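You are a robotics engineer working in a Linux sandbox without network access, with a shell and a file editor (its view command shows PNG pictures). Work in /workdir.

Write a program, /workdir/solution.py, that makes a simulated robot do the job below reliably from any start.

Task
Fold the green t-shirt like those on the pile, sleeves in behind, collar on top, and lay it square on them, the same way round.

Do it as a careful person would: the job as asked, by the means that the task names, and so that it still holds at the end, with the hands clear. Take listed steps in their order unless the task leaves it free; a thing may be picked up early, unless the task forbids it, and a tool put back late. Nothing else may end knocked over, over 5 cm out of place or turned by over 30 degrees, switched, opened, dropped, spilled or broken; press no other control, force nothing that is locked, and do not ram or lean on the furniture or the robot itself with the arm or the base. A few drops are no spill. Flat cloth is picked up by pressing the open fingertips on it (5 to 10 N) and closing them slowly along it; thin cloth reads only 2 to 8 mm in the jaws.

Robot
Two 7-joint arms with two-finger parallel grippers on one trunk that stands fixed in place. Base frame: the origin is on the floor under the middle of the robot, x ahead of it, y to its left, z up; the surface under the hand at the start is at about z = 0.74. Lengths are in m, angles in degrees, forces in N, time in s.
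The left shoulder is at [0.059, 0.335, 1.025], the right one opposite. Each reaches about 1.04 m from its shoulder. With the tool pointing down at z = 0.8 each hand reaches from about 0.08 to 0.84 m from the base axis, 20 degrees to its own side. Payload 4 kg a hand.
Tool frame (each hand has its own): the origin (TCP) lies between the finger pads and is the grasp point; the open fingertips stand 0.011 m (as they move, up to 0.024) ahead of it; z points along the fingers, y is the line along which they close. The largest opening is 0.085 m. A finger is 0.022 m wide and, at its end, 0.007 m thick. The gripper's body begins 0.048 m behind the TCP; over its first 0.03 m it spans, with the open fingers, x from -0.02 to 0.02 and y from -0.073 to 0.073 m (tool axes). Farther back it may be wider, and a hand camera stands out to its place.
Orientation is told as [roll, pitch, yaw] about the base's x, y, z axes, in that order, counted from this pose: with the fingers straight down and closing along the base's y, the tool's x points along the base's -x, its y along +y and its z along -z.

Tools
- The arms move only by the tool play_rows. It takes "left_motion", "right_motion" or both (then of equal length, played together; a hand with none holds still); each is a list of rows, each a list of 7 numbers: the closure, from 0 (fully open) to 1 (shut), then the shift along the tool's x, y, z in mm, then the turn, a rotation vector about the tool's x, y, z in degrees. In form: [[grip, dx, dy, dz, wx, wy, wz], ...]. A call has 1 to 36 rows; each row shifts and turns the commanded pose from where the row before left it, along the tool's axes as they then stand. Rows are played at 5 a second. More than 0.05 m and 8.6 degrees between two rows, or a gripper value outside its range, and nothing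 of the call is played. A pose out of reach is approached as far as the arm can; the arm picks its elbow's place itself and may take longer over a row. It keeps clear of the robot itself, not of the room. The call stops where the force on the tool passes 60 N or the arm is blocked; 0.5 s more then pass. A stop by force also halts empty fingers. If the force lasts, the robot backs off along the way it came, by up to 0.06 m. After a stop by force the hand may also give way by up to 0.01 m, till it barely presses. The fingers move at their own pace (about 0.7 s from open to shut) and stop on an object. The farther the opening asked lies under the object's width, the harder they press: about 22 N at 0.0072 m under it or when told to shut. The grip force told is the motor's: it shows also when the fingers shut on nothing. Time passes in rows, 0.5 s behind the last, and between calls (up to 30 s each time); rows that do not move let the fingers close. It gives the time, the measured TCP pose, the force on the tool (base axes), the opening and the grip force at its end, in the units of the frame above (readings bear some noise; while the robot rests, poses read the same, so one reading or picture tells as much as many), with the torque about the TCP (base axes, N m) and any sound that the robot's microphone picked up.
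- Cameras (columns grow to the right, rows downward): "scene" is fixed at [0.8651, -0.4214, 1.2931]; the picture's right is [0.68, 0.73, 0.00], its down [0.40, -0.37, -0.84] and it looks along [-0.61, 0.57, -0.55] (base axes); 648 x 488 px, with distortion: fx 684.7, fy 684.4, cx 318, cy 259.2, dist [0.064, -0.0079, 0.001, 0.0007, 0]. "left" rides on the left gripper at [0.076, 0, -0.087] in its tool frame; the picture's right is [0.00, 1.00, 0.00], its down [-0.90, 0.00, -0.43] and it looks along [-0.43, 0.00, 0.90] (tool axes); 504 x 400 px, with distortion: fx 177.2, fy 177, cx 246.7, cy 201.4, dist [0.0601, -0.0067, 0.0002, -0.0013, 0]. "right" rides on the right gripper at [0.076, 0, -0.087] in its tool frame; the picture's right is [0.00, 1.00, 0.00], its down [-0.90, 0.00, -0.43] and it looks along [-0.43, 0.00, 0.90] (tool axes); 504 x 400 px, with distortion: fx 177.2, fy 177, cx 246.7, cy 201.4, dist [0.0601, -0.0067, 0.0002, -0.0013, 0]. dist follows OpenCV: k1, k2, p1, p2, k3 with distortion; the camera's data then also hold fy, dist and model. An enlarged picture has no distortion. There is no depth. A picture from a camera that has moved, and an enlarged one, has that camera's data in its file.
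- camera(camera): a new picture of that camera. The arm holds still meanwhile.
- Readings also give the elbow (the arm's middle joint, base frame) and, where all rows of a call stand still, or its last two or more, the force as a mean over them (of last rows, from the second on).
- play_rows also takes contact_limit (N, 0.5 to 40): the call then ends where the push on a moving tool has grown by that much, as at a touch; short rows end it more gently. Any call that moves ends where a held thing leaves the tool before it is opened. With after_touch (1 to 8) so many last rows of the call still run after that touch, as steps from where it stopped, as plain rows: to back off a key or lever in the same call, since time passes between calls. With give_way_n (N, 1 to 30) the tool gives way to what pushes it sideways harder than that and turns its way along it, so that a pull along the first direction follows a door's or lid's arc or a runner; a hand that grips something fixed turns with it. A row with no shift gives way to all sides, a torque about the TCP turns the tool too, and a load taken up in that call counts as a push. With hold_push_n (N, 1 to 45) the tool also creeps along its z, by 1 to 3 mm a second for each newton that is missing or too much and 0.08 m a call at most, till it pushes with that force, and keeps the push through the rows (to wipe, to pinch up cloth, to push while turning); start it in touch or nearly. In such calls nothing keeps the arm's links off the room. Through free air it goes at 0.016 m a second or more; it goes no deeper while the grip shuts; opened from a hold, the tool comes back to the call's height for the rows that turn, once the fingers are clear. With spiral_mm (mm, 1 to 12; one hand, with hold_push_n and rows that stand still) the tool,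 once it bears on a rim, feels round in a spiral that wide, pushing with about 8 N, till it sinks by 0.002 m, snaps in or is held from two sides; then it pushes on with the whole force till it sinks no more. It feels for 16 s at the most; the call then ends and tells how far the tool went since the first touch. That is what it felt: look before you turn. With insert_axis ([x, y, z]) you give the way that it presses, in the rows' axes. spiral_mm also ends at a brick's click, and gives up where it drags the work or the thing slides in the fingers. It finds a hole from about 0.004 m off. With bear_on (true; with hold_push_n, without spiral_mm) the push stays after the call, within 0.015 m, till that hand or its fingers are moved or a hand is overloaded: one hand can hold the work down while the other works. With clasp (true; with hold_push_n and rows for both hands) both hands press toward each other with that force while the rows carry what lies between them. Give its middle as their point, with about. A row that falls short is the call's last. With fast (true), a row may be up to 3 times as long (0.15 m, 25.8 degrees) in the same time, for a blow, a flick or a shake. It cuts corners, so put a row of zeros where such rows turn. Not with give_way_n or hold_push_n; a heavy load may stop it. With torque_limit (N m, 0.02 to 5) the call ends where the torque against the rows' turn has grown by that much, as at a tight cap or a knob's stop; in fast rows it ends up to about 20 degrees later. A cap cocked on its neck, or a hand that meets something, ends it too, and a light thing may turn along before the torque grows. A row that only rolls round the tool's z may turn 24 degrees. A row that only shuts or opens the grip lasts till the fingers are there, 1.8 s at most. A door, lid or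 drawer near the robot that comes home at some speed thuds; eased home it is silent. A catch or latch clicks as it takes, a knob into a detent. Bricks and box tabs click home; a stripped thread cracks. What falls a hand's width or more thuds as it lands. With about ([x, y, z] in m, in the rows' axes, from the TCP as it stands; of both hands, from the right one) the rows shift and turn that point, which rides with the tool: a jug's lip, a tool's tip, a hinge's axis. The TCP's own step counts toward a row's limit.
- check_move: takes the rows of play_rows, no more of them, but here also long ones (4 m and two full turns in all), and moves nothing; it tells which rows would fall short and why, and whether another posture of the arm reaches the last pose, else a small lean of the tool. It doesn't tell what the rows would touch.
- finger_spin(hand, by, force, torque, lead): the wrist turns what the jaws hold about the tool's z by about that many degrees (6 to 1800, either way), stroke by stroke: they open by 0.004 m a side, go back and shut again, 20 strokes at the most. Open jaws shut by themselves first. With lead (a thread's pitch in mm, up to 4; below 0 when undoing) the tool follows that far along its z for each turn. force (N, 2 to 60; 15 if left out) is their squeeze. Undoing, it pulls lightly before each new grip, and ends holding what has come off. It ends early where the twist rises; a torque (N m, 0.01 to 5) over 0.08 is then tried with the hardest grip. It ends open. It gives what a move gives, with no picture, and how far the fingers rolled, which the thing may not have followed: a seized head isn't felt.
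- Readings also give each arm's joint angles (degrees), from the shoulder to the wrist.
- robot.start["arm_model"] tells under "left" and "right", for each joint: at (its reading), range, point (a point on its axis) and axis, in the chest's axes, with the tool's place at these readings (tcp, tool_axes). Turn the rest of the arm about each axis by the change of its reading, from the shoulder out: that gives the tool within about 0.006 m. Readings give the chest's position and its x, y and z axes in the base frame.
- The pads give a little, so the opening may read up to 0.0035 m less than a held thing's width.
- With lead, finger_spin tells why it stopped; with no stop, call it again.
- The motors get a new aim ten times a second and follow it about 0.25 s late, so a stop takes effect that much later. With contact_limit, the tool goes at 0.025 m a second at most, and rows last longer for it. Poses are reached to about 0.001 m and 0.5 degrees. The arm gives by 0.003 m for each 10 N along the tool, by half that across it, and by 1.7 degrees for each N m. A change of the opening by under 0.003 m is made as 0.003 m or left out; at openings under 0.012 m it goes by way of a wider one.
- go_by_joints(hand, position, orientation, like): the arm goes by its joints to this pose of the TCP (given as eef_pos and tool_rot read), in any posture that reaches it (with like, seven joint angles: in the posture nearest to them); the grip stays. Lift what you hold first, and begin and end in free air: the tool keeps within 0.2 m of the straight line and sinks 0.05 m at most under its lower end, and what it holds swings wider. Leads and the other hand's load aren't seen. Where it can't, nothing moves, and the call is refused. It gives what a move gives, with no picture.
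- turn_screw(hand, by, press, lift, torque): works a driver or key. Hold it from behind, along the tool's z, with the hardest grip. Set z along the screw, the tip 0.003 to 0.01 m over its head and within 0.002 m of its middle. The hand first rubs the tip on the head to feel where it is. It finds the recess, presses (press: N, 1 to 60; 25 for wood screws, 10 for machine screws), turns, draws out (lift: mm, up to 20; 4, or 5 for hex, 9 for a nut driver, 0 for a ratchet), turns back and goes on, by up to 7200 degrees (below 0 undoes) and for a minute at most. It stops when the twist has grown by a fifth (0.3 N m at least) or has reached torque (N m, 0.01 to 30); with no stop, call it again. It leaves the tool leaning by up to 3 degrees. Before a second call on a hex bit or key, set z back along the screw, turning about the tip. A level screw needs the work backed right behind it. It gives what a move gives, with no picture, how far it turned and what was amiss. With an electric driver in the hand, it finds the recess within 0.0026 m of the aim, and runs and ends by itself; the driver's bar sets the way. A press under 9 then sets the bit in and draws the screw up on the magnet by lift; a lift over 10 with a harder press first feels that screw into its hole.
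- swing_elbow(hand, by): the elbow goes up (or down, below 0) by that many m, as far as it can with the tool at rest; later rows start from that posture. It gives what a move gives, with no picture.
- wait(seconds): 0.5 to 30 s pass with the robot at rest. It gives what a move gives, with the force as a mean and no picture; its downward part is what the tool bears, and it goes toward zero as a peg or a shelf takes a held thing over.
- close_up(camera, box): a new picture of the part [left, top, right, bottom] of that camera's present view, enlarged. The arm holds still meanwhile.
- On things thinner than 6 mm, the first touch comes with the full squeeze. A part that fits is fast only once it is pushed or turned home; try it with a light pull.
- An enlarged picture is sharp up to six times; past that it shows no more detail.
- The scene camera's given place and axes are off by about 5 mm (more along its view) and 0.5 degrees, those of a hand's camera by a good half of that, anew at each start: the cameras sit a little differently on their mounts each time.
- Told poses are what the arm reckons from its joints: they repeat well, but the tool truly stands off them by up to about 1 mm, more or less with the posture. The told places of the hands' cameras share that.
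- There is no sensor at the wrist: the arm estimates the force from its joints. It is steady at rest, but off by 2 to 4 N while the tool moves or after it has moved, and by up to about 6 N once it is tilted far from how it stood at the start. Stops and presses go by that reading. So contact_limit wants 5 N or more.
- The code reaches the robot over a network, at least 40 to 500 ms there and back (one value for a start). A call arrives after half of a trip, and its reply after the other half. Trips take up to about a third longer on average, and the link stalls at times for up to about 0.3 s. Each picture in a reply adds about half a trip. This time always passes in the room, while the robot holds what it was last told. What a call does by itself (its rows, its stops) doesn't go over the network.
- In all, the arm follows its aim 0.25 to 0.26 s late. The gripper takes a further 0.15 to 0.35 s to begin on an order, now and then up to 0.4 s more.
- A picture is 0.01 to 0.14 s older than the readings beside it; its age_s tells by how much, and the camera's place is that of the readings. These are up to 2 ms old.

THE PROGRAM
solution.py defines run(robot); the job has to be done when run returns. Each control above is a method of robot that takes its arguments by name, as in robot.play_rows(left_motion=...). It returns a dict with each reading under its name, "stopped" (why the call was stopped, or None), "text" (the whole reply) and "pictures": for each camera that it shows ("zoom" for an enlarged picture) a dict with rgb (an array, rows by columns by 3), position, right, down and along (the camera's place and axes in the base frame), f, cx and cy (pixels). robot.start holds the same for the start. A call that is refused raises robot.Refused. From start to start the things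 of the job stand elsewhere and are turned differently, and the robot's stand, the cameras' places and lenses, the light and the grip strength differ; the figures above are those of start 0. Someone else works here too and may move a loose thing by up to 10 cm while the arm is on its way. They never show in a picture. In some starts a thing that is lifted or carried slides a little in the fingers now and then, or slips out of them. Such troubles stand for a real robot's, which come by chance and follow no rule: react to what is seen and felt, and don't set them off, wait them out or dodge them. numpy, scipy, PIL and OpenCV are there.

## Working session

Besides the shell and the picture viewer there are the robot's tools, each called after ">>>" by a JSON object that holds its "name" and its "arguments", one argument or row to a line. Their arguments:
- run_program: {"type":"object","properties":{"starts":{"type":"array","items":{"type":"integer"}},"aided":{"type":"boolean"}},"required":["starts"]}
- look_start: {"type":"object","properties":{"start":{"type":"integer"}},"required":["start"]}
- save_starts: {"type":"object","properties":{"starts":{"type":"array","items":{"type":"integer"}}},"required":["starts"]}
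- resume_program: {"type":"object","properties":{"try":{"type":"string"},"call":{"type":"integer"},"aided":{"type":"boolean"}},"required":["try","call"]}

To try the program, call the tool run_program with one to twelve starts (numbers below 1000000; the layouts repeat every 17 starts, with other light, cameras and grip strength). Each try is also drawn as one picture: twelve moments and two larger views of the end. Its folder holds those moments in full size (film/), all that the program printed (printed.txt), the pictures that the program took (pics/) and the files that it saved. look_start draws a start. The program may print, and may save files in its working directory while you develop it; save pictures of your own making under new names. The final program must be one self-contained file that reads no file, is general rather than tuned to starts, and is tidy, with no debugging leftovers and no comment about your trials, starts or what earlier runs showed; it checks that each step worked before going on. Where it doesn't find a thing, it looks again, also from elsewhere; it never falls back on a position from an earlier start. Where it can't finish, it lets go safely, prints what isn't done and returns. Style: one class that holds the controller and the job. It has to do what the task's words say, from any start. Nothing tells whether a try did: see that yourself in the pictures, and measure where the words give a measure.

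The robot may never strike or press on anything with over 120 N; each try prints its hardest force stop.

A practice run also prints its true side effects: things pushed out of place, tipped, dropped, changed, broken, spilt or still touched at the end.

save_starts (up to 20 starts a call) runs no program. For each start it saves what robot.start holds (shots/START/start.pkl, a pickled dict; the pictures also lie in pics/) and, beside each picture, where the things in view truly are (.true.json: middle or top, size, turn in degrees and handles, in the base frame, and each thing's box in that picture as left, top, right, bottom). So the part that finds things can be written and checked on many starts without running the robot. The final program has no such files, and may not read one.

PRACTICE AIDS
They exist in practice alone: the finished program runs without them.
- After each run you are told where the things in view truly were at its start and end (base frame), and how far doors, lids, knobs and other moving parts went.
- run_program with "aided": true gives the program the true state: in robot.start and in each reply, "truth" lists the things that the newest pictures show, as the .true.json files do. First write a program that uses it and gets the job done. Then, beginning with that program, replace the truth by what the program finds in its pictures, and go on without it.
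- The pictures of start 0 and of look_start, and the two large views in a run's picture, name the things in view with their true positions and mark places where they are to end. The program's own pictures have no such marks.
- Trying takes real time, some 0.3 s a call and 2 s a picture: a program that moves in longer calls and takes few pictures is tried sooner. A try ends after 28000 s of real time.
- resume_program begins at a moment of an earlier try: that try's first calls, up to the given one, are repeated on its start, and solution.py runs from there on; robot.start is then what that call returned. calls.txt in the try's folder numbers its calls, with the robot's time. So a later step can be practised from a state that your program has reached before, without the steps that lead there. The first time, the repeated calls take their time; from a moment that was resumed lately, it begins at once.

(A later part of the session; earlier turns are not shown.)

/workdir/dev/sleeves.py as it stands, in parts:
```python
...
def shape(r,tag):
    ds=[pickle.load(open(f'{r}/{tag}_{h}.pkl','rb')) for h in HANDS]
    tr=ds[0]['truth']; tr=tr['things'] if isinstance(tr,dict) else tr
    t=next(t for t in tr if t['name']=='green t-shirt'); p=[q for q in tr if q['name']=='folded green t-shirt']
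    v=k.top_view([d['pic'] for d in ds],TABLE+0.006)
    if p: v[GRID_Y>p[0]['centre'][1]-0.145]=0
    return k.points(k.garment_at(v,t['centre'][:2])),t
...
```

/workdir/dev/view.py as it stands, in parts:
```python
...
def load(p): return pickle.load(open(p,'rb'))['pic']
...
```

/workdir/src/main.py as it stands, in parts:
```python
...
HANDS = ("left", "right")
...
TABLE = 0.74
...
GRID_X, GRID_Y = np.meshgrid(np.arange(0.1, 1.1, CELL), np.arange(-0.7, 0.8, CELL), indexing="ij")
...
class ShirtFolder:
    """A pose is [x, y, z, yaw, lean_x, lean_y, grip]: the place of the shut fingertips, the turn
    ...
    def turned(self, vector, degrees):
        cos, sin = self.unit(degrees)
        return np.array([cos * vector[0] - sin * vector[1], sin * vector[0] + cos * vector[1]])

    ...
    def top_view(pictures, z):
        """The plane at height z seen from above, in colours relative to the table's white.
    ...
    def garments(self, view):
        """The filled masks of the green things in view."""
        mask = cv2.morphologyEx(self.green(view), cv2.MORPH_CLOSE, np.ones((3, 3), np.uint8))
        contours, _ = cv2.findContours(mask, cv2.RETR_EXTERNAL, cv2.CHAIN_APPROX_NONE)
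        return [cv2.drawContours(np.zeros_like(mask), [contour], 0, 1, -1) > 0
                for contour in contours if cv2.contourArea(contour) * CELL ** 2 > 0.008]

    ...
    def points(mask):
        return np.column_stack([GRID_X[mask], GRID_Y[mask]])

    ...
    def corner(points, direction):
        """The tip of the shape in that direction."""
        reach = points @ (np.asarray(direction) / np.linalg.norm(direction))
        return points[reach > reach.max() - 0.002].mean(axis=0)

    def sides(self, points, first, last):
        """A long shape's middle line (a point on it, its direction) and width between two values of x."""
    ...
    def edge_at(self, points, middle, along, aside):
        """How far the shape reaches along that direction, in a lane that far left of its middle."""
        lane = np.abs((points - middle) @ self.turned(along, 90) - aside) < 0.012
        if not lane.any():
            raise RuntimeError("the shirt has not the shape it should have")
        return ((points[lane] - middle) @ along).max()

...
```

View /workdir/pics/o.png

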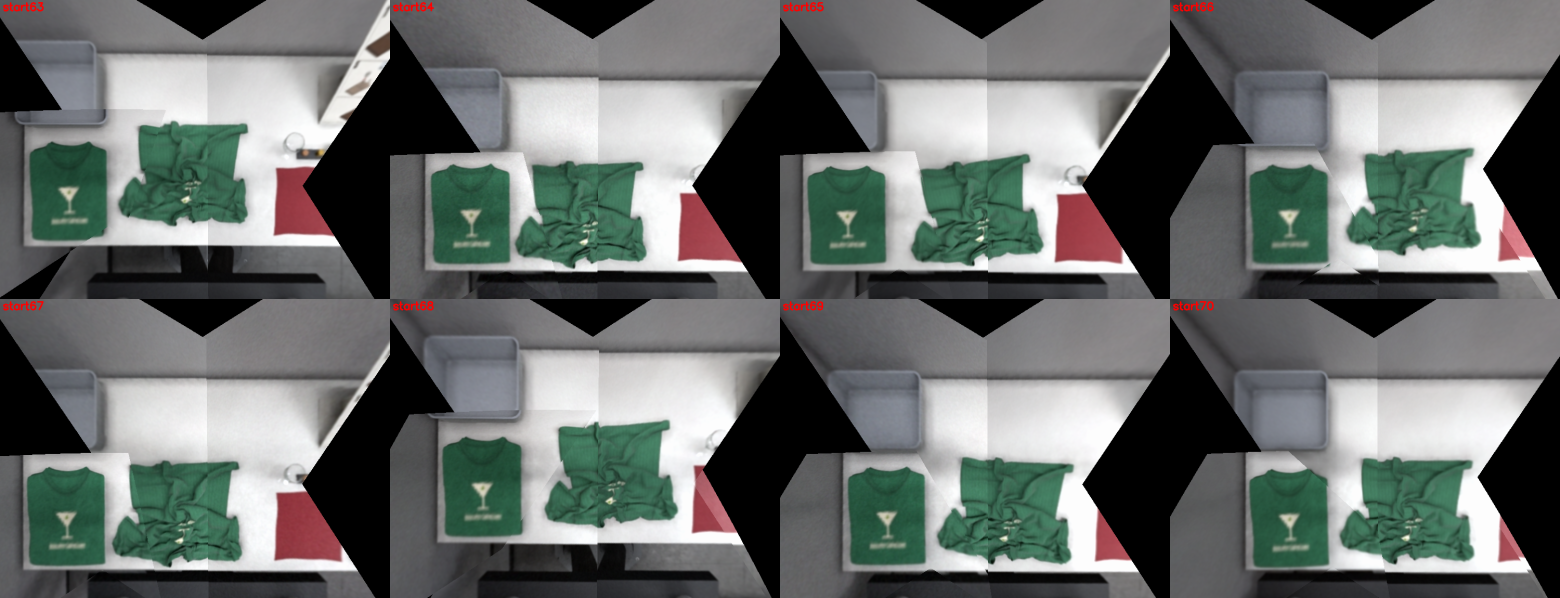

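```bash
cd /workdir && cat > dev/walls2.py <<'E'
import sys; sys.path[:0]=['/workdir/src','/workdir/dev']
import glob,pickle,os
from main import *
k=ShirtFolder.__new__(ShirtFolder)
out=[]
for r in sorted(glob.glob('/workdir/runs/02[023]*'))+sorted(glob.glob('/workdir/runs/019*')):
    ds=[pickle.load(open(f'{r}/{t}.pkl','rb')) for t in ('v1_left','v1_right','v2_left')]
    th={t['name']:t for d in ds for t in (d['truth']['things'] if isinstance(d['truth'],dict) else d['truth'])}
    edge=th['small martini glass']['centre'][0]-0.362
    v=k.top_view([d['pic'] for d in ds],TABLE+0.006)
    found = sorted(k.garments(v), key=np.count_nonzero)[-2:]
    shirt, pile = sorted(found, key=lambda mask: GRID_Y[mask].mean())
    centre=k.points(shirt).mean(axis=0)
    lane=np.abs(GRID_Y[0]-centre[1])<0.12
    light=np.median(v[:,lane].mean(axis=2),axis=1)
    drop=np.r_[0,0,0,(light[:-6]-light[6:]),0,0,0]*(GRID_X[:,0]>GRID_X[shirt].max()+0.02)
    i=drop.argmax(); second=drop[np.abs(np.arange(len(drop))-i)>8].max()
    out.append((GRID_X[i,0]-edge,drop[i],second))
o=np.array(out); print(len(o),o.min(0),o.max(0),o.mean(0))
E
python3 dev/walls2.py; cat dev/fake.py; cat runs/023_start64/log.txt | sed -n 80,170p
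```

```text
"""Kinematic stand-in: least-norm IK, reports joint margins and clearances."""
import numpy as np, pickle
from scipy.spatial.transform import Rotation as Rot
S0=pickle.load(open('/workdir/shots/0/start.pkl','rb'))
DOWN=np.diag([-1.,1,-1]); HANDS=('left','right')
def rv(a,t):
    K=np.array([[0,-a[2],a[1]],[a[2],0,-a[0]],[-a[1],a[0],0]]); return np.eye(3)+np.sin(t)*K+(1-np.cos(t))*K@K
M={h:dict(axis=[np.array(a)/np.linalg.norm(a) for a in S0['arm_model'][h]['axis']],point=np.array(S0['arm_model'][h]['point']),at=np.array(S0['arm_model'][h]['at']),tcp=np.array(S0['arm_model'][h]['tcp']),ax=np.array(S0['arm_model'][h]['tool_axes']).T,rg=np.array(S0['arm_model'][h]['range'])) for h in HANDS}
def fk(h,q):
    m=M[h]; R=np.eye(3); t=np.array(S0['chest position'],float); P=[];A=[]
    for i in range(7):
        a=m['axis'][i]; p=m['point'][i]; P.append(R@p+t); A.append(R@a)
        Q=rv(a,np.radians(q[i]-m['at'][i])); t=t+R@(p-Q@p); R=R@Q
    return R@m['tcp']+t,R@m['ax'],np.array(P),np.array(A)
def ik(h,q,p,R,n=12):
    q=q.copy(); rg=M[h]['rg']
    for _ in range(n):
        a,B,P,A=fk(h,q); e=np.r_[p-a,0.3*Rot.from_matrix(R@B.T).as_rotvec()]
        if np.linalg.norm(e)<2e-4: break
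        J=np.vstack([np.cross(A,a-P).T,0.3*A.T])
        free=np.ones(7)
        for _ in range(2):
            Jf=J*free; dq=np.degrees(Jf.T@np.linalg.solve(Jf@Jf.T+1e-4*np.eye(6),e))
            hit=((q+dq>rg[:,1])|(q+dq<rg[:,0]))&(free>0)
            if not hit.any(): break
            free[hit]=0
        q=np.clip(q+dq*min(1,12/np.abs(dq).max()),rg[:,0],rg[:,1])
    return q,np.linalg.norm(e)
s=np.linspace(0,1,12)[:,None]
class Fake:
    class Refused(Exception): pass
    def __init__(self,start):
        st=pickle.load(open(f'/workdir/shots/{start}/start.pkl','rb'))
        self.q={h:np.array(st[h+'_joint angles'],float) for h in HANDS}; self.g={h:0 for h in HANDS}; self.t=0
        self.stat={}; self.trace=[]; self.stage='start'; self.start=self.read()
    def read(self):
        d={'stopped':None,'text':'','time':self.t}
        for h in HANDS:
            p,R,P,_=fk(h,self.q[h]); d[h+'_eef_pos']=p; d[h+'_tool_rot']=Rot.from_matrix(R@DOWN).as_euler('xyz',degrees=True)
            d[h+'_joint angles']=self.q[h].copy(); d[h+'_grip_width']=max(0.004,0.085*(1-self.g[h])); d[h+'_contact_force']=[0,0,0]; d[h+'_elbow']=P[3]
        return d
    def note(self,err):
        st=self.stat.setdefault(self.stage,dict(err=0,clear=9,cam=9,q4=0,q6lo=999,q6hi=0,q7=0,q3=0,ymax=-9,ymin=9,low=9))
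        C={};K={}
        for h in HANDS:
            p,R,P,_=fk(h,self.q[h]); c=np.array([P[1],P[3],P[5],p-0.13*R[:,2]]); C[h]=np.vstack([c[i]+s*(c[i+1]-c[i]) for i in range(3)])
            K[h]=np.array([p,p-0.07*R[:,2],p-0.13*R[:,2],p+R@[0.076,0,-0.087]])
            q=self.q[h]; st['q4']=max(st['q4'],q[3]); st['q6lo']=min(st['q6lo'],q[5]); st['q6hi']=max(st['q6hi'],q[5]); st['q7']=max(st['q7'],abs(q[6])); st['q3']=max(st['q3'],abs(q[2]))
            st['low']=min(st['low'],K[h][3][2]-0.74)
        st['clear']=min(st['clear'],np.linalg.norm(C['left'][:,None]-C['right'][None],axis=-1).min())
        self.trace.append((self.stage,round(self.t,1),round(np.linalg.norm(C['left'][:,None]-C['right'][None],axis=-1).min(),3),*[(np.round(K[h][0],2).tolist(),np.round(self.q[h]).astype(int).tolist()) for h in HANDS]))
        st['cam']=min(st['cam'],np.linalg.norm(K['left'][:,None]-K['right'][None],axis=-1).min())
        st['ymax']=max(st['ymax'],C['left'][:,1].max(),K['left'][:,1].max()); st['ymin']=min(st['ymin'],C['right'][:,1].min()); st['err']=max(st['err'],err)
    def play_rows(self,left_motion=None,right_motion=None,**o):
        mo={h:m for h,m in zip(HANDS,(left_motion,right_motion)) if m}
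        cur={h:list(fk(h,self.q[h])[:2]) for h in mo}
        for i in range(len(list(mo.values())[0])):
            err=0
            for h,m in mo.items():
                r=m[i]; p,R=cur[h]; p=p+R@np.array(r[1:4])/1000; R=R@Rot.from_rotvec(r[4:],degrees=True).as_matrix(); cur[h]=[p,R]
                self.q[h],e=ik(h,self.q[h],p,R); self.g[h]=r[0]; err=max(err,e)
            self.note(err); self.t+=0.2
        self.t+=0.8
        return self.read()
    def go_by_joints(self,hand,position,orientation,like):
        R=Rot.from_euler('xyz',orientation,degrees=True).as_matrix()@DOWN
        q,e=ik(hand,np.array(like,float),np.array(position),R,60); q0=self.q[hand]
        for k in np.linspace(0,1,9)[1:]:
            self.q[hand]=q0+k*(q-q0); self.note(e)
        self.t+=2.5
        return self.read()
  == measure_side {'middle': [0.706, 0.003], 'along': [0.996, -0.089], 'width': 0.361, 'hem': [0.881, -0.221], 'sleeve': [0.381, -0.25]}
fold_side t=130.2 real=649  
     L [0.393 0.01  0.846] [125   6  -8] F [0.5, 0.2, -1.6] w0.0421 [ 37  27  -7 110   2  34  11]
     R [ 0.887 -0.24   0.848] [-185   39   -4] F [2.5, -0.3, -1.1] w0.0359 [ 17  57  16  63  -6  23 -13]
fold_side t=141.4 real=656  
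     L [ 0.367 -0.266  0.805] [125  19 -27] F [-1.4, -0.2, -1.0] w0.0421 [ 46  49 -32  96  82  27 -79]
     R [ 0.885 -0.24   0.807] [-185   39   -3] F [2.3, 2.0, -0.7] w0.0359 [-12  72 -58  63  96  49 -65]
pinch t=142.8 real=659  
     L [ 0.366 -0.266  0.751] [125  19 -27] F [-2.0, -1.6, 0.6] w0.0421 [ 49  54 -26  97  98  23 -96]
     R [ 0.886 -0.239  0.753] [-185   39   -3] F [4.4, 2.3, 1.6] w0.0359 [-11  77 -56  63 101  46 -70]
pinch t=144.7 real=675  
     L [ 0.387 -0.262  0.75 ] [125  19 -28] F [-4.2, -0.9, 8.6] w0.0019 [ 47  54 -26  96  99  21 -94]
     R [ 0.896 -0.223  0.751] [-185   40   -4] F [1.8, -1.8, 7.3] w0.0000 [ -8  78 -55  59 100  46 -70]
pinch t=146.3 real=688  
     L [ 0.387 -0.262  0.75 ] [125  19 -28] F [-3.9, -0.9, 9.0] w0.0019 [ 47  54 -26  96  99  21 -94]
     R [ 0.895 -0.222  0.773] [-185   39   -4] F [1.2, 0.8, 1.1] w0.0000 [ -8  76 -56  59  98  48 -67]
pinch t=147.8 real=699  
     L [ 0.387 -0.262  0.75 ] [125  19 -28] F [-3.5, -0.6, 8.4] w0.0019 [ 47  54 -26  96  99  21 -94]
     R [ 0.886 -0.228  0.753] [-185   39   -4] F [2.4, -1.3, 0.3] w0.0359 [-10  77 -55  62 100  46 -70]
pinch t=149.7 real=714  
     L [ 0.387 -0.262  0.75 ] [125  19 -28] F [-3.5, -0.7, 8.4] w0.0019 [ 47  54 -26  96  99  21 -94]
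     R [ 0.897 -0.213  0.749] [-185   40   -3] F [0.6, -0.8, 8.7] w0.0027 [ -7  78 -55  58  99  46 -69]
turn_flap t=153.6 real=758  
     L [0.413 0.031 0.758] [225   5  -8] F [1.4, 0.7, 2.6] w0.0019 [  20   41  -26  112   36   25 -116]
     R [ 0.909 -0.068  0.758] [-185   39   -3] F [1.5, -1.7, 5.7] w0.0027 [ 11  83 -55  37  92  52 -63]
let_go t=156.6 real=790  
     L [0.414 0.054 0.841] [225   6  -8] F [-0.1, 0.6, -1.0] w0.0348 [   8   32  -38  111   28   36 -107]
     R [ 0.911 -0.045  0.837] [-185   39   -4] F [0.9, 0.0, 0.0] w0.0348 [ 16  79 -59  28  89  60 -54]
fold_side t=158.8 real=791  
     L [0.42  0.149 0.9  ] [225   0   0] F [0.8, -0.3, -0.5] w0.0348 [ -4  27 -43 104  21  57 -92]
     R [ 0.701 -0.2    0.95 ] [-185    0    0] F [0.3, -1.4, 1.0] w0.0348 [ -3  65 -75  33  64 103 -35]
survey t=162.9 real=795  
     L [0.566 0.199 1.146] [90  5 -1] F [-0.1, 0.9, -0.1] w0.0000 [-11  40 -74  48  44 108  52]
     R [ 0.565 -0.2    1.145] [-90   5   1] F [2.2, -1.5, -0.4] w0.0000 [-12  41 -78  48  47 109  50]
  view 6 own [[0.857, 0.008, 0.755], [0.915, -0.036, 0.766], [0.406, 0.028, 0.776], [0.382, 0.057, 0.746]] neck [0.289, 0.031, 0.742] mid [0.591, 0.016, 0.749] top 0.791
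fold_hem t=175.2 real=809  
     L [0.914 0.079 0.868] [141  28 -35] F [-0.3, -1.0, -1.6] w0.0540 [  2  73 -15  26 -23  52  45]
     R [ 0.907 -0.089  0.869] [-134   26   42] F [0.7, -1.1, -1.3] w0.0532 [ -2  75 -20  25 -27  56  58]
pinch t=177.8 real=824  
     L [0.914 0.079 0.757] [141  27 -35] F [-0.1, 0.0, 0.9] w0.0540 [  2  82 -18  27 -24  45  53]
     R [ 0.907 -0.089  0.76 ] [-134   26   42] F [2.6, 1.2, -0.9] w0.0532 [ -2  84 -22  25 -28  49  65]
pinch t=180.8 real=858  
     L [0.903 0.05  0.753] [141  26 -35] F [0.1, -1.1, 3.4] w0.0073 [  4  81 -17  28 -24  44  50]
     R [ 0.895 -0.057  0.752] [-134   25   42] F [-0.6, -0.7, 5.9] w0.0065 [  0  83 -22  30 -28  45  64]
turn_flap t=186.4 real=938  
     L [0.388 0.085 0.77 ] [ 81  -8 -38] F [0.6, 1.7, 0.0] w0.0065 [-24  54 -44 120 -13  20 105]
     R [ 0.381 -0.022  0.766] [-80  -8  38] F [-0.3, -0.8, 0.5] w0.0065 [-14  54 -44 119 -18  15 102]
let_go t=188.6 real=969  
     L [0.364 0.088 0.852] [ 80  -8 -38] F [-0.6, 0.5, 1.0] w0.0356 [-29  41 -50 122 -18  29 102]
     R [ 0.355 -0.019  0.85 ] [-80  -8  38] F [-0.9, -1.0, -2.3] w0.0351 [-17  41 -49 122 -23  22  98]
survey t=191.2 real=971  
     L [0.464 0.201 1.144] [90  0  0] F [0.7, -0.1, -0.8] w0.0000 [ -7  19 -38  65  11 100  62]
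     R [ 0.466 -0.2    1.145] [-90   0   0] F [-1.3, -0.1, 0.1] w0.0000 [ -3  19 -32  64   9 100  64]
  view 7 own [[0.429, 0.054, 0.767], [0.344, 0.02, 0.76], [0.392, 0.027, 0.775], [0.371, 0.056, 0.746]] neck [0.281, 0.031, 0.742] mid [0.464, 0.026, 0.755] top 0.8
picture_over t=197.0 real=979  
     L [0.376 0.365 1.146] [180   0   0] F [0.5, -0.5, -0.3] w0.0000 [-4  1  3 83  0 96  7]
     R [ 0.466 -0.2    1.145] [-90   0   0] F [0.9, 0.9, -0.9] w0.0000 [ -3  19 -32  64   9 100  64]
  view 8 own [[0.429, 0.054, 0.767], [0.344, 0.02, 0.76], [0.392, 0.027, 0.775], [0.371, 0.056, 0.746]] neck [0.281, 0.031, 0.742] mid [0.464, 0.026, 0.755] top 0.8
picture_over t=198.7 real=983  
     L [0.376 0.487 1.147] [180   0   0] F [0.0, -0.6, -2.7] w0.0000 [-15   5  13  78  -1  97  28]
     R [ 0.467 -0.2    1.145] [-90   0   0] F [1.1, 0.2, -0.7] w0.0000 [ -3  19 -32  64   9 100  64]
  view 9 own [[0.429, 0.054, 0.767], [0.344, 0.02, 0.76], [0.392, 0.027, 0.775], [0.371, 0.056, 0.746]] neck [0.281, 0.031, 0.742] mid [0.464, 0.026, 0.755] top 0.8
  == outline {'centre': [0.427, 0.478], 'along': [1.0, 0.007], 'length': 0.353, 'width': 0.276}
  == measure_pile {'centre': [0.427, 0.478], 'along': [1.0, 0.007], 'length': 0.353, 'width': 0.276, 'top': 0.781}
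  == outline {'centre': [0.455, 0.021], 'along': [1.0, -0.03], 'length': 0.343, 'width': 0.26}
pinch_fold t=203.0 real=987  
     L [0.605 0.182 0.895] [88 -8  0] F [1.1, 0.8, -0.9] w0.0500 [  9  48 -11  58   6  82  73]
     R [ 0.601 -0.149  0.895] [-95  -6  38] F [0.6, -0.9, 0.1] w0.0505 [-20  51 -36  74 -12  64  86]
pinch t=204.7 real=994  
     L [0.607 0.102 0.757] [89 -8  0] F [-1.2, 1.4, 0.3] w0.0500 [ 17  60 -10  60   7  68  66]
     R [ 0.601 -0.068  0.757] [-94  -6  39] F [0.3, -0.4, -1.1] w0.0505 [-12  64 -35  77 -11  46  88]
pinch t=208.1 real=1043  
     L [0.578 0.102 0.749] [88 -8  0] F [-1.6, 1.7, 5.9] w0.0076 [ 16  57 -11  68   7  63  66]
     R [ 0.575 -0.06   0.754] [-94  -6  39] F [0.4, 1.4, 7.8] w0.0073 [-13  63 -36  83 -11  41  89]
stack t=211.4 real=1096  
     L [0.39  0.107 1.131] [88  0  0] F [0.3, 0.1, -3.3] w0.0067 [ 22  12 -16  73   3  95  54]
     R [ 0.386 -0.06   1.13 ] [-92   1  37] F [0.3, -2.3, -3.1] w0.0073 [-40   6 -57  96 -32  71  80]
  held own [[0.345, 0.062, 0.898], [0.364, -0.017, 0.856], [0.366, 0.021, 0.894], [0.397, 0.058, 0.894]] neck [0.395, 0.025, 0.789]
stack t=217.3 real=1168  
     L [0.645 0.562 1.136] [90 17  1] F [-0.5, -1.7, -1.1] w0.0067 [-25  34   0  41  -7  90 114]
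     R [0.646 0.392 1.136] [-72  40  42] F [0.3, 2.5, -1.7] w0.0073 [ 48  54 -20  31  30  40  44]
  held own [[0.611, 0.514, 0.899], [0.642, 0.43, 0.859], [0.627, 0.468, 0.899], [0.658, 0.51, 0.9]] neck [0.651, 0.471, 0.8]
stack t=224.2 real=1255  
     L [0.285 0.556 0.805] [91  0  0] F [1.2, -0.1, 1.0] w0.0067 [-44  23   3 128  -3  30 138]
     R [0.288 0.389 0.805] [-89   0  38] F [1.9, -0.7, 1.2] w0.0073 [ 53  55 -25  81  12  12  19]
  held own [[0.482, 0.514, 0.786], [0.532, 0.419, 0.785], [0.485, 0.472, 0.785], [0.505, 0.512, 0.803]] neck [0.607, 0.48, 0.781]
let_go t=227.7 real=1275  
     L [0.251 0.558 0.883] [90  0  0] F [-1.0, 0.8, -1.8] w0.0348 [-48  10   2 125  -1  45 141]
     R [0.252 0.388 0.883] [-90   0  38] F [0.0, -1.6, -0.2] w0.0351 [ 56  47 -24  80  10  20  15]
stack t=231.5 real=1277  
     L [0.427 0.478 1.001] [90  0  0] F [0.2, 1.3, -1.3] w0.0348 [-27  14  -6  95   2  72 110]Traceback (most recent call last):
  File "/workdir/dev/walls2.py", line 9, in <module>
    edge=th['small martini glass']['centre'][0]-0.362
         ~~^^^^^^^^^^^^^^^^^^^^^^^
KeyError: 'small martini glass'
```

```bash
cd /workdir && sed -i "s/edge=th\['small martini glass'\]\['centre'\]\[0\]-0.362/edge=min((0.205,0.255,0.305),key=lambda e:abs(e+0.218-th['folded green t-shirt']['centre'][0]))/" dev/walls2.py && python3 dev/walls2.py
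```

```text
44 [0.723      0.32408041 0.06948435] [0.741      0.40162    0.08540398] [0.73081818 0.37009794 0.07794847]
```

```bash
cd /workdir && grep -h "== measure_pile" runs/02[23]*/log.txt | python3 -c "
import sys,ast,numpy as np
a=np.array([[d['length'],d['width'],d['top']] for d in [ast.literal_eval(l.split('measure_pile')[1].strip()) for l in sys.stdin]]); print(a.min(0),a.max(0),a.mean(0))"; grep -A3 "^turn_flap" runs/023_start63/log.txt | cut -c1-260 | head -12; cat > dev/hemc.py <<'E'
import sys; sys.path[:0]=['/workdir/src','/workdir/dev']
from sleeves import *
for r in sorted(glob.glob('/workdir/runs/02[23]*')):
    if not os.path.exists(r+'/v6_right.pkl'): continue
    h,_=shape(r,'v3'); span=np.linalg.norm(k.corner(h,(-.7,1))-k.corner(h,(.7,1))); s='%s span %3d'%(r[-11:].replace('start',''),1000*span)
    for i,side in enumerate((1,-1)):
        a,t=shape(r,f'v{4+i}'); c=a[:,0].min(); m,al,w=k.sides(a,c+.32,c+.54); out=k.turned(al,90*side)
        if i==0: s+=' len %3d w %3d'%(1000*np.ptp(a@al),1000*w)
        end=k.edge_at(a,m,al,side*(w/2-.025)); loc=k.edge_at(a,m+(end-.03)*al,out,0)
        tip=k.corner(a,out+al)-m
        b,_=shape(r,f'v{5+i}'); mid=m+(0 if i==0 else (w0-.276)/4)*k.turned(al,90); w0=w
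        u=(b-mid)@al; v=(b-mid)@out-.138; u-=u.min()
        s+=' | loc%+3d diag%+3d%+3d out %+3d %+3d'%(1000*(loc-w/2),1000*(tip@al-end),1000*(tip@out-w/2),1000*v[u<.25].max(),1000*v[u>.45].max())
    print(s)
E
python3 dev/hemc.py
```

```text
[0.35  0.272 0.77 ] [0.356 0.278 0.783] [0.35290909 0.27527273 0.77636364]
turn_flap t=110.1 real=655 stopped in row 17 (right hand): the held thing left the tool; the commanded pose is now the measured one 
     L [0.927 0.111 0.789] [179  42   0] F [-1.3, -0.5, -1.5] w0.0032 [  4  79 -55  44  92  46 -58]
     R [0.469 0.103 0.805] [-222   10   11] F [0.7, -0.4, 1.0] w0.0000 [  30   45  -27   90   32   37 -113]
Traceback (most recent call last):
022_51 span 476 len 845 w 442 | loc+48 diag-21+45 out -69  +7 | loc +0 diag -4 -5 out  +7 -19
022_52 span 479 len 633 w 469 | loc +1 diag -1 +1 out  -5 -11 | loc -2 diag -2 -2 out  +3 -11
022_53 span 465 len 633 w 463 | loc -1 diag -4 -9 out  +4  -5 | loc -5 diag -1 -8 out -12 -15
022_54 span 470 len 635 w 464 | loc +4 diag +0 +6 out  +7  -2 | loc -5 diag +0 -6 out  -4 -11
022_55 span 482 len 636 w 468 | loc +2 diag -4 -6 out +21  +1 | loc -1 diag +0 +0 out -11 -16
022_56 span 477 len 847 w 454 | loc+42 diag-16+39 out -33  -3 | loc +0 diag -2 +0 out  -8 -15
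022_57 span 472 len 632 w 463 | loc -2 diag +3 +2 out  -3 -10 | loc +0 diag +0 -1 out +48  +5
022_58 span 474 len 608 w 471 | loc +0 diag -1 +3 out  +2  -9 | loc -6 diag -1-10 out  -6 -17
022_59 span 475 len 630 w 470 | loc +1 diag +0 +1 out  -9 -12 | loc -1 diag -2 -2 out  +8  +0
022_60 span 479 len 635 w 475 | loc +1 diag -1 +0 out  +1  -8 | loc +1 diag +0 +2 out -18 -24
022_61 span 481 len 652 w 453 | loc +3 diag -5 +2 out  +0 -12 | loc -2 diag +0 -2 out  -2  -8
022_62 span 472 len 660 w 475 | loc -4 diag -3 -8 out  +4  -2 | loc -6 diag -1-10 out -14 -16
023_64 span 482 len 639 w 471 | loc -2 diag -2 -3 out  +0 -14 | loc -8 diag -1-10 out  +8 -11
023_65 span 476 len 632 w 465 | loc +1 diag -6 -1 out  +0  -8 | loc -6 diag +0 -6 out  -4 -14
023_66 span 482 len 655 w 462 | loc +8 diag-11 +3 out  -6 -14 | loc -4 diag +1 -4 out -10 -15
023_67 span 471 len 643 w 474 | loc -2 diag +2 -5 out  -4 -13 | loc -2 diag -3 -5 out  -6  -9
023_68 span 477 len 672 w 469 | loc -3 diag +0 -9 out  -6  -9 | loc -5 diag -3 -7 out  -3  -9
023_69 span 473 len 617 w 463 | loc+12 diag -2 +9 out  +1  -8 | loc -1 diag -2 -6 out +50  +7
023_70 span 481 len 642 w 453 | loc +4 diag +0 +2 out  -8 -17 | loc +8 diag -2 +9 out +20  +7
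023_71 span 455 len 645 w 460 | loc +7 diag -8 +3 out +23  +4 | loc-10 diag -2-10 out  -3  -3
023_75 span 463 len 661 w 461 | loc +1 diag +0 +1 out  +1 -10 | loc -8 diag -2-12 out -21 +82
023_76 span 459 len 645 w 465 | loc -2 diag -3 -3 out +49  +1 | loc -5 diag +0 -5 out  +7  -1
023_80 span 481 len 636 w 471 | loc +6 diag -4 +1 out  -2  -1 | loc -3 diag +0 -3 out  -1  -8
```

```bash
cd /workdir && cat > dev/mk.py <<'E'
import sys; sys.path[:0]=['/workdir/src','/workdir/dev']
from sleeves import *
ims=[]
for a in sys.argv[1:]:
    r,tag=a.split(':'); r='/workdir/runs/'+r
    v=k.top_view([pickle.load(open(f'{r}/{tag}_{h}.pkl','rb'))['pic'] for h in HANDS],TABLE+.006)
    im=(np.clip(v,0,1.1)[...,::-1]*230).astype('u1').copy()
    for m in k.garments(v): cv2.drawContours(im,cv2.findContours(m.astype('u1'),0,1)[0],-1,(0,0,255),1)
    ims.append(im[::-1,::-1])
cv2.imwrite('/workdir/pics/o.png',np.hstack(ims))
E
python3 dev/mk.py 022_start51:v4 022_start56:v4; grep "measure_side" runs/022_start5[16]/log.txt
```

```text
runs/022_start51/log.txt:  == measure_side {'middle': [0.722, -0.03], 'along': [0.994, -0.107], 'width': 0.471, 'hem': [0.939, 0.161], 'sleeve': [0.443, 0.24]}
runs/022_start51/log.txt:  == measure_side {'middle': [0.727, -0.037], 'along': [0.995, -0.103], 'width': 0.362, 'hem': [0.919, -0.266], 'sleeve': [0.409, -0.281]}
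runs/022_start56/log.txt:  == measure_side {'middle': [0.722, -0.096], 'along': [0.997, -0.075], 'width': 0.467, 'hem': [0.903, 0.102], 'sleeve': [0.435, 0.187]}
runs/022_start56/log.txt:  == measure_side {'middle': [0.729, -0.104], 'along': [0.995, -0.102], 'width': 0.356, 'hem': [0.889, -0.325], 'sleeve': [0.423, -0.372]}
```

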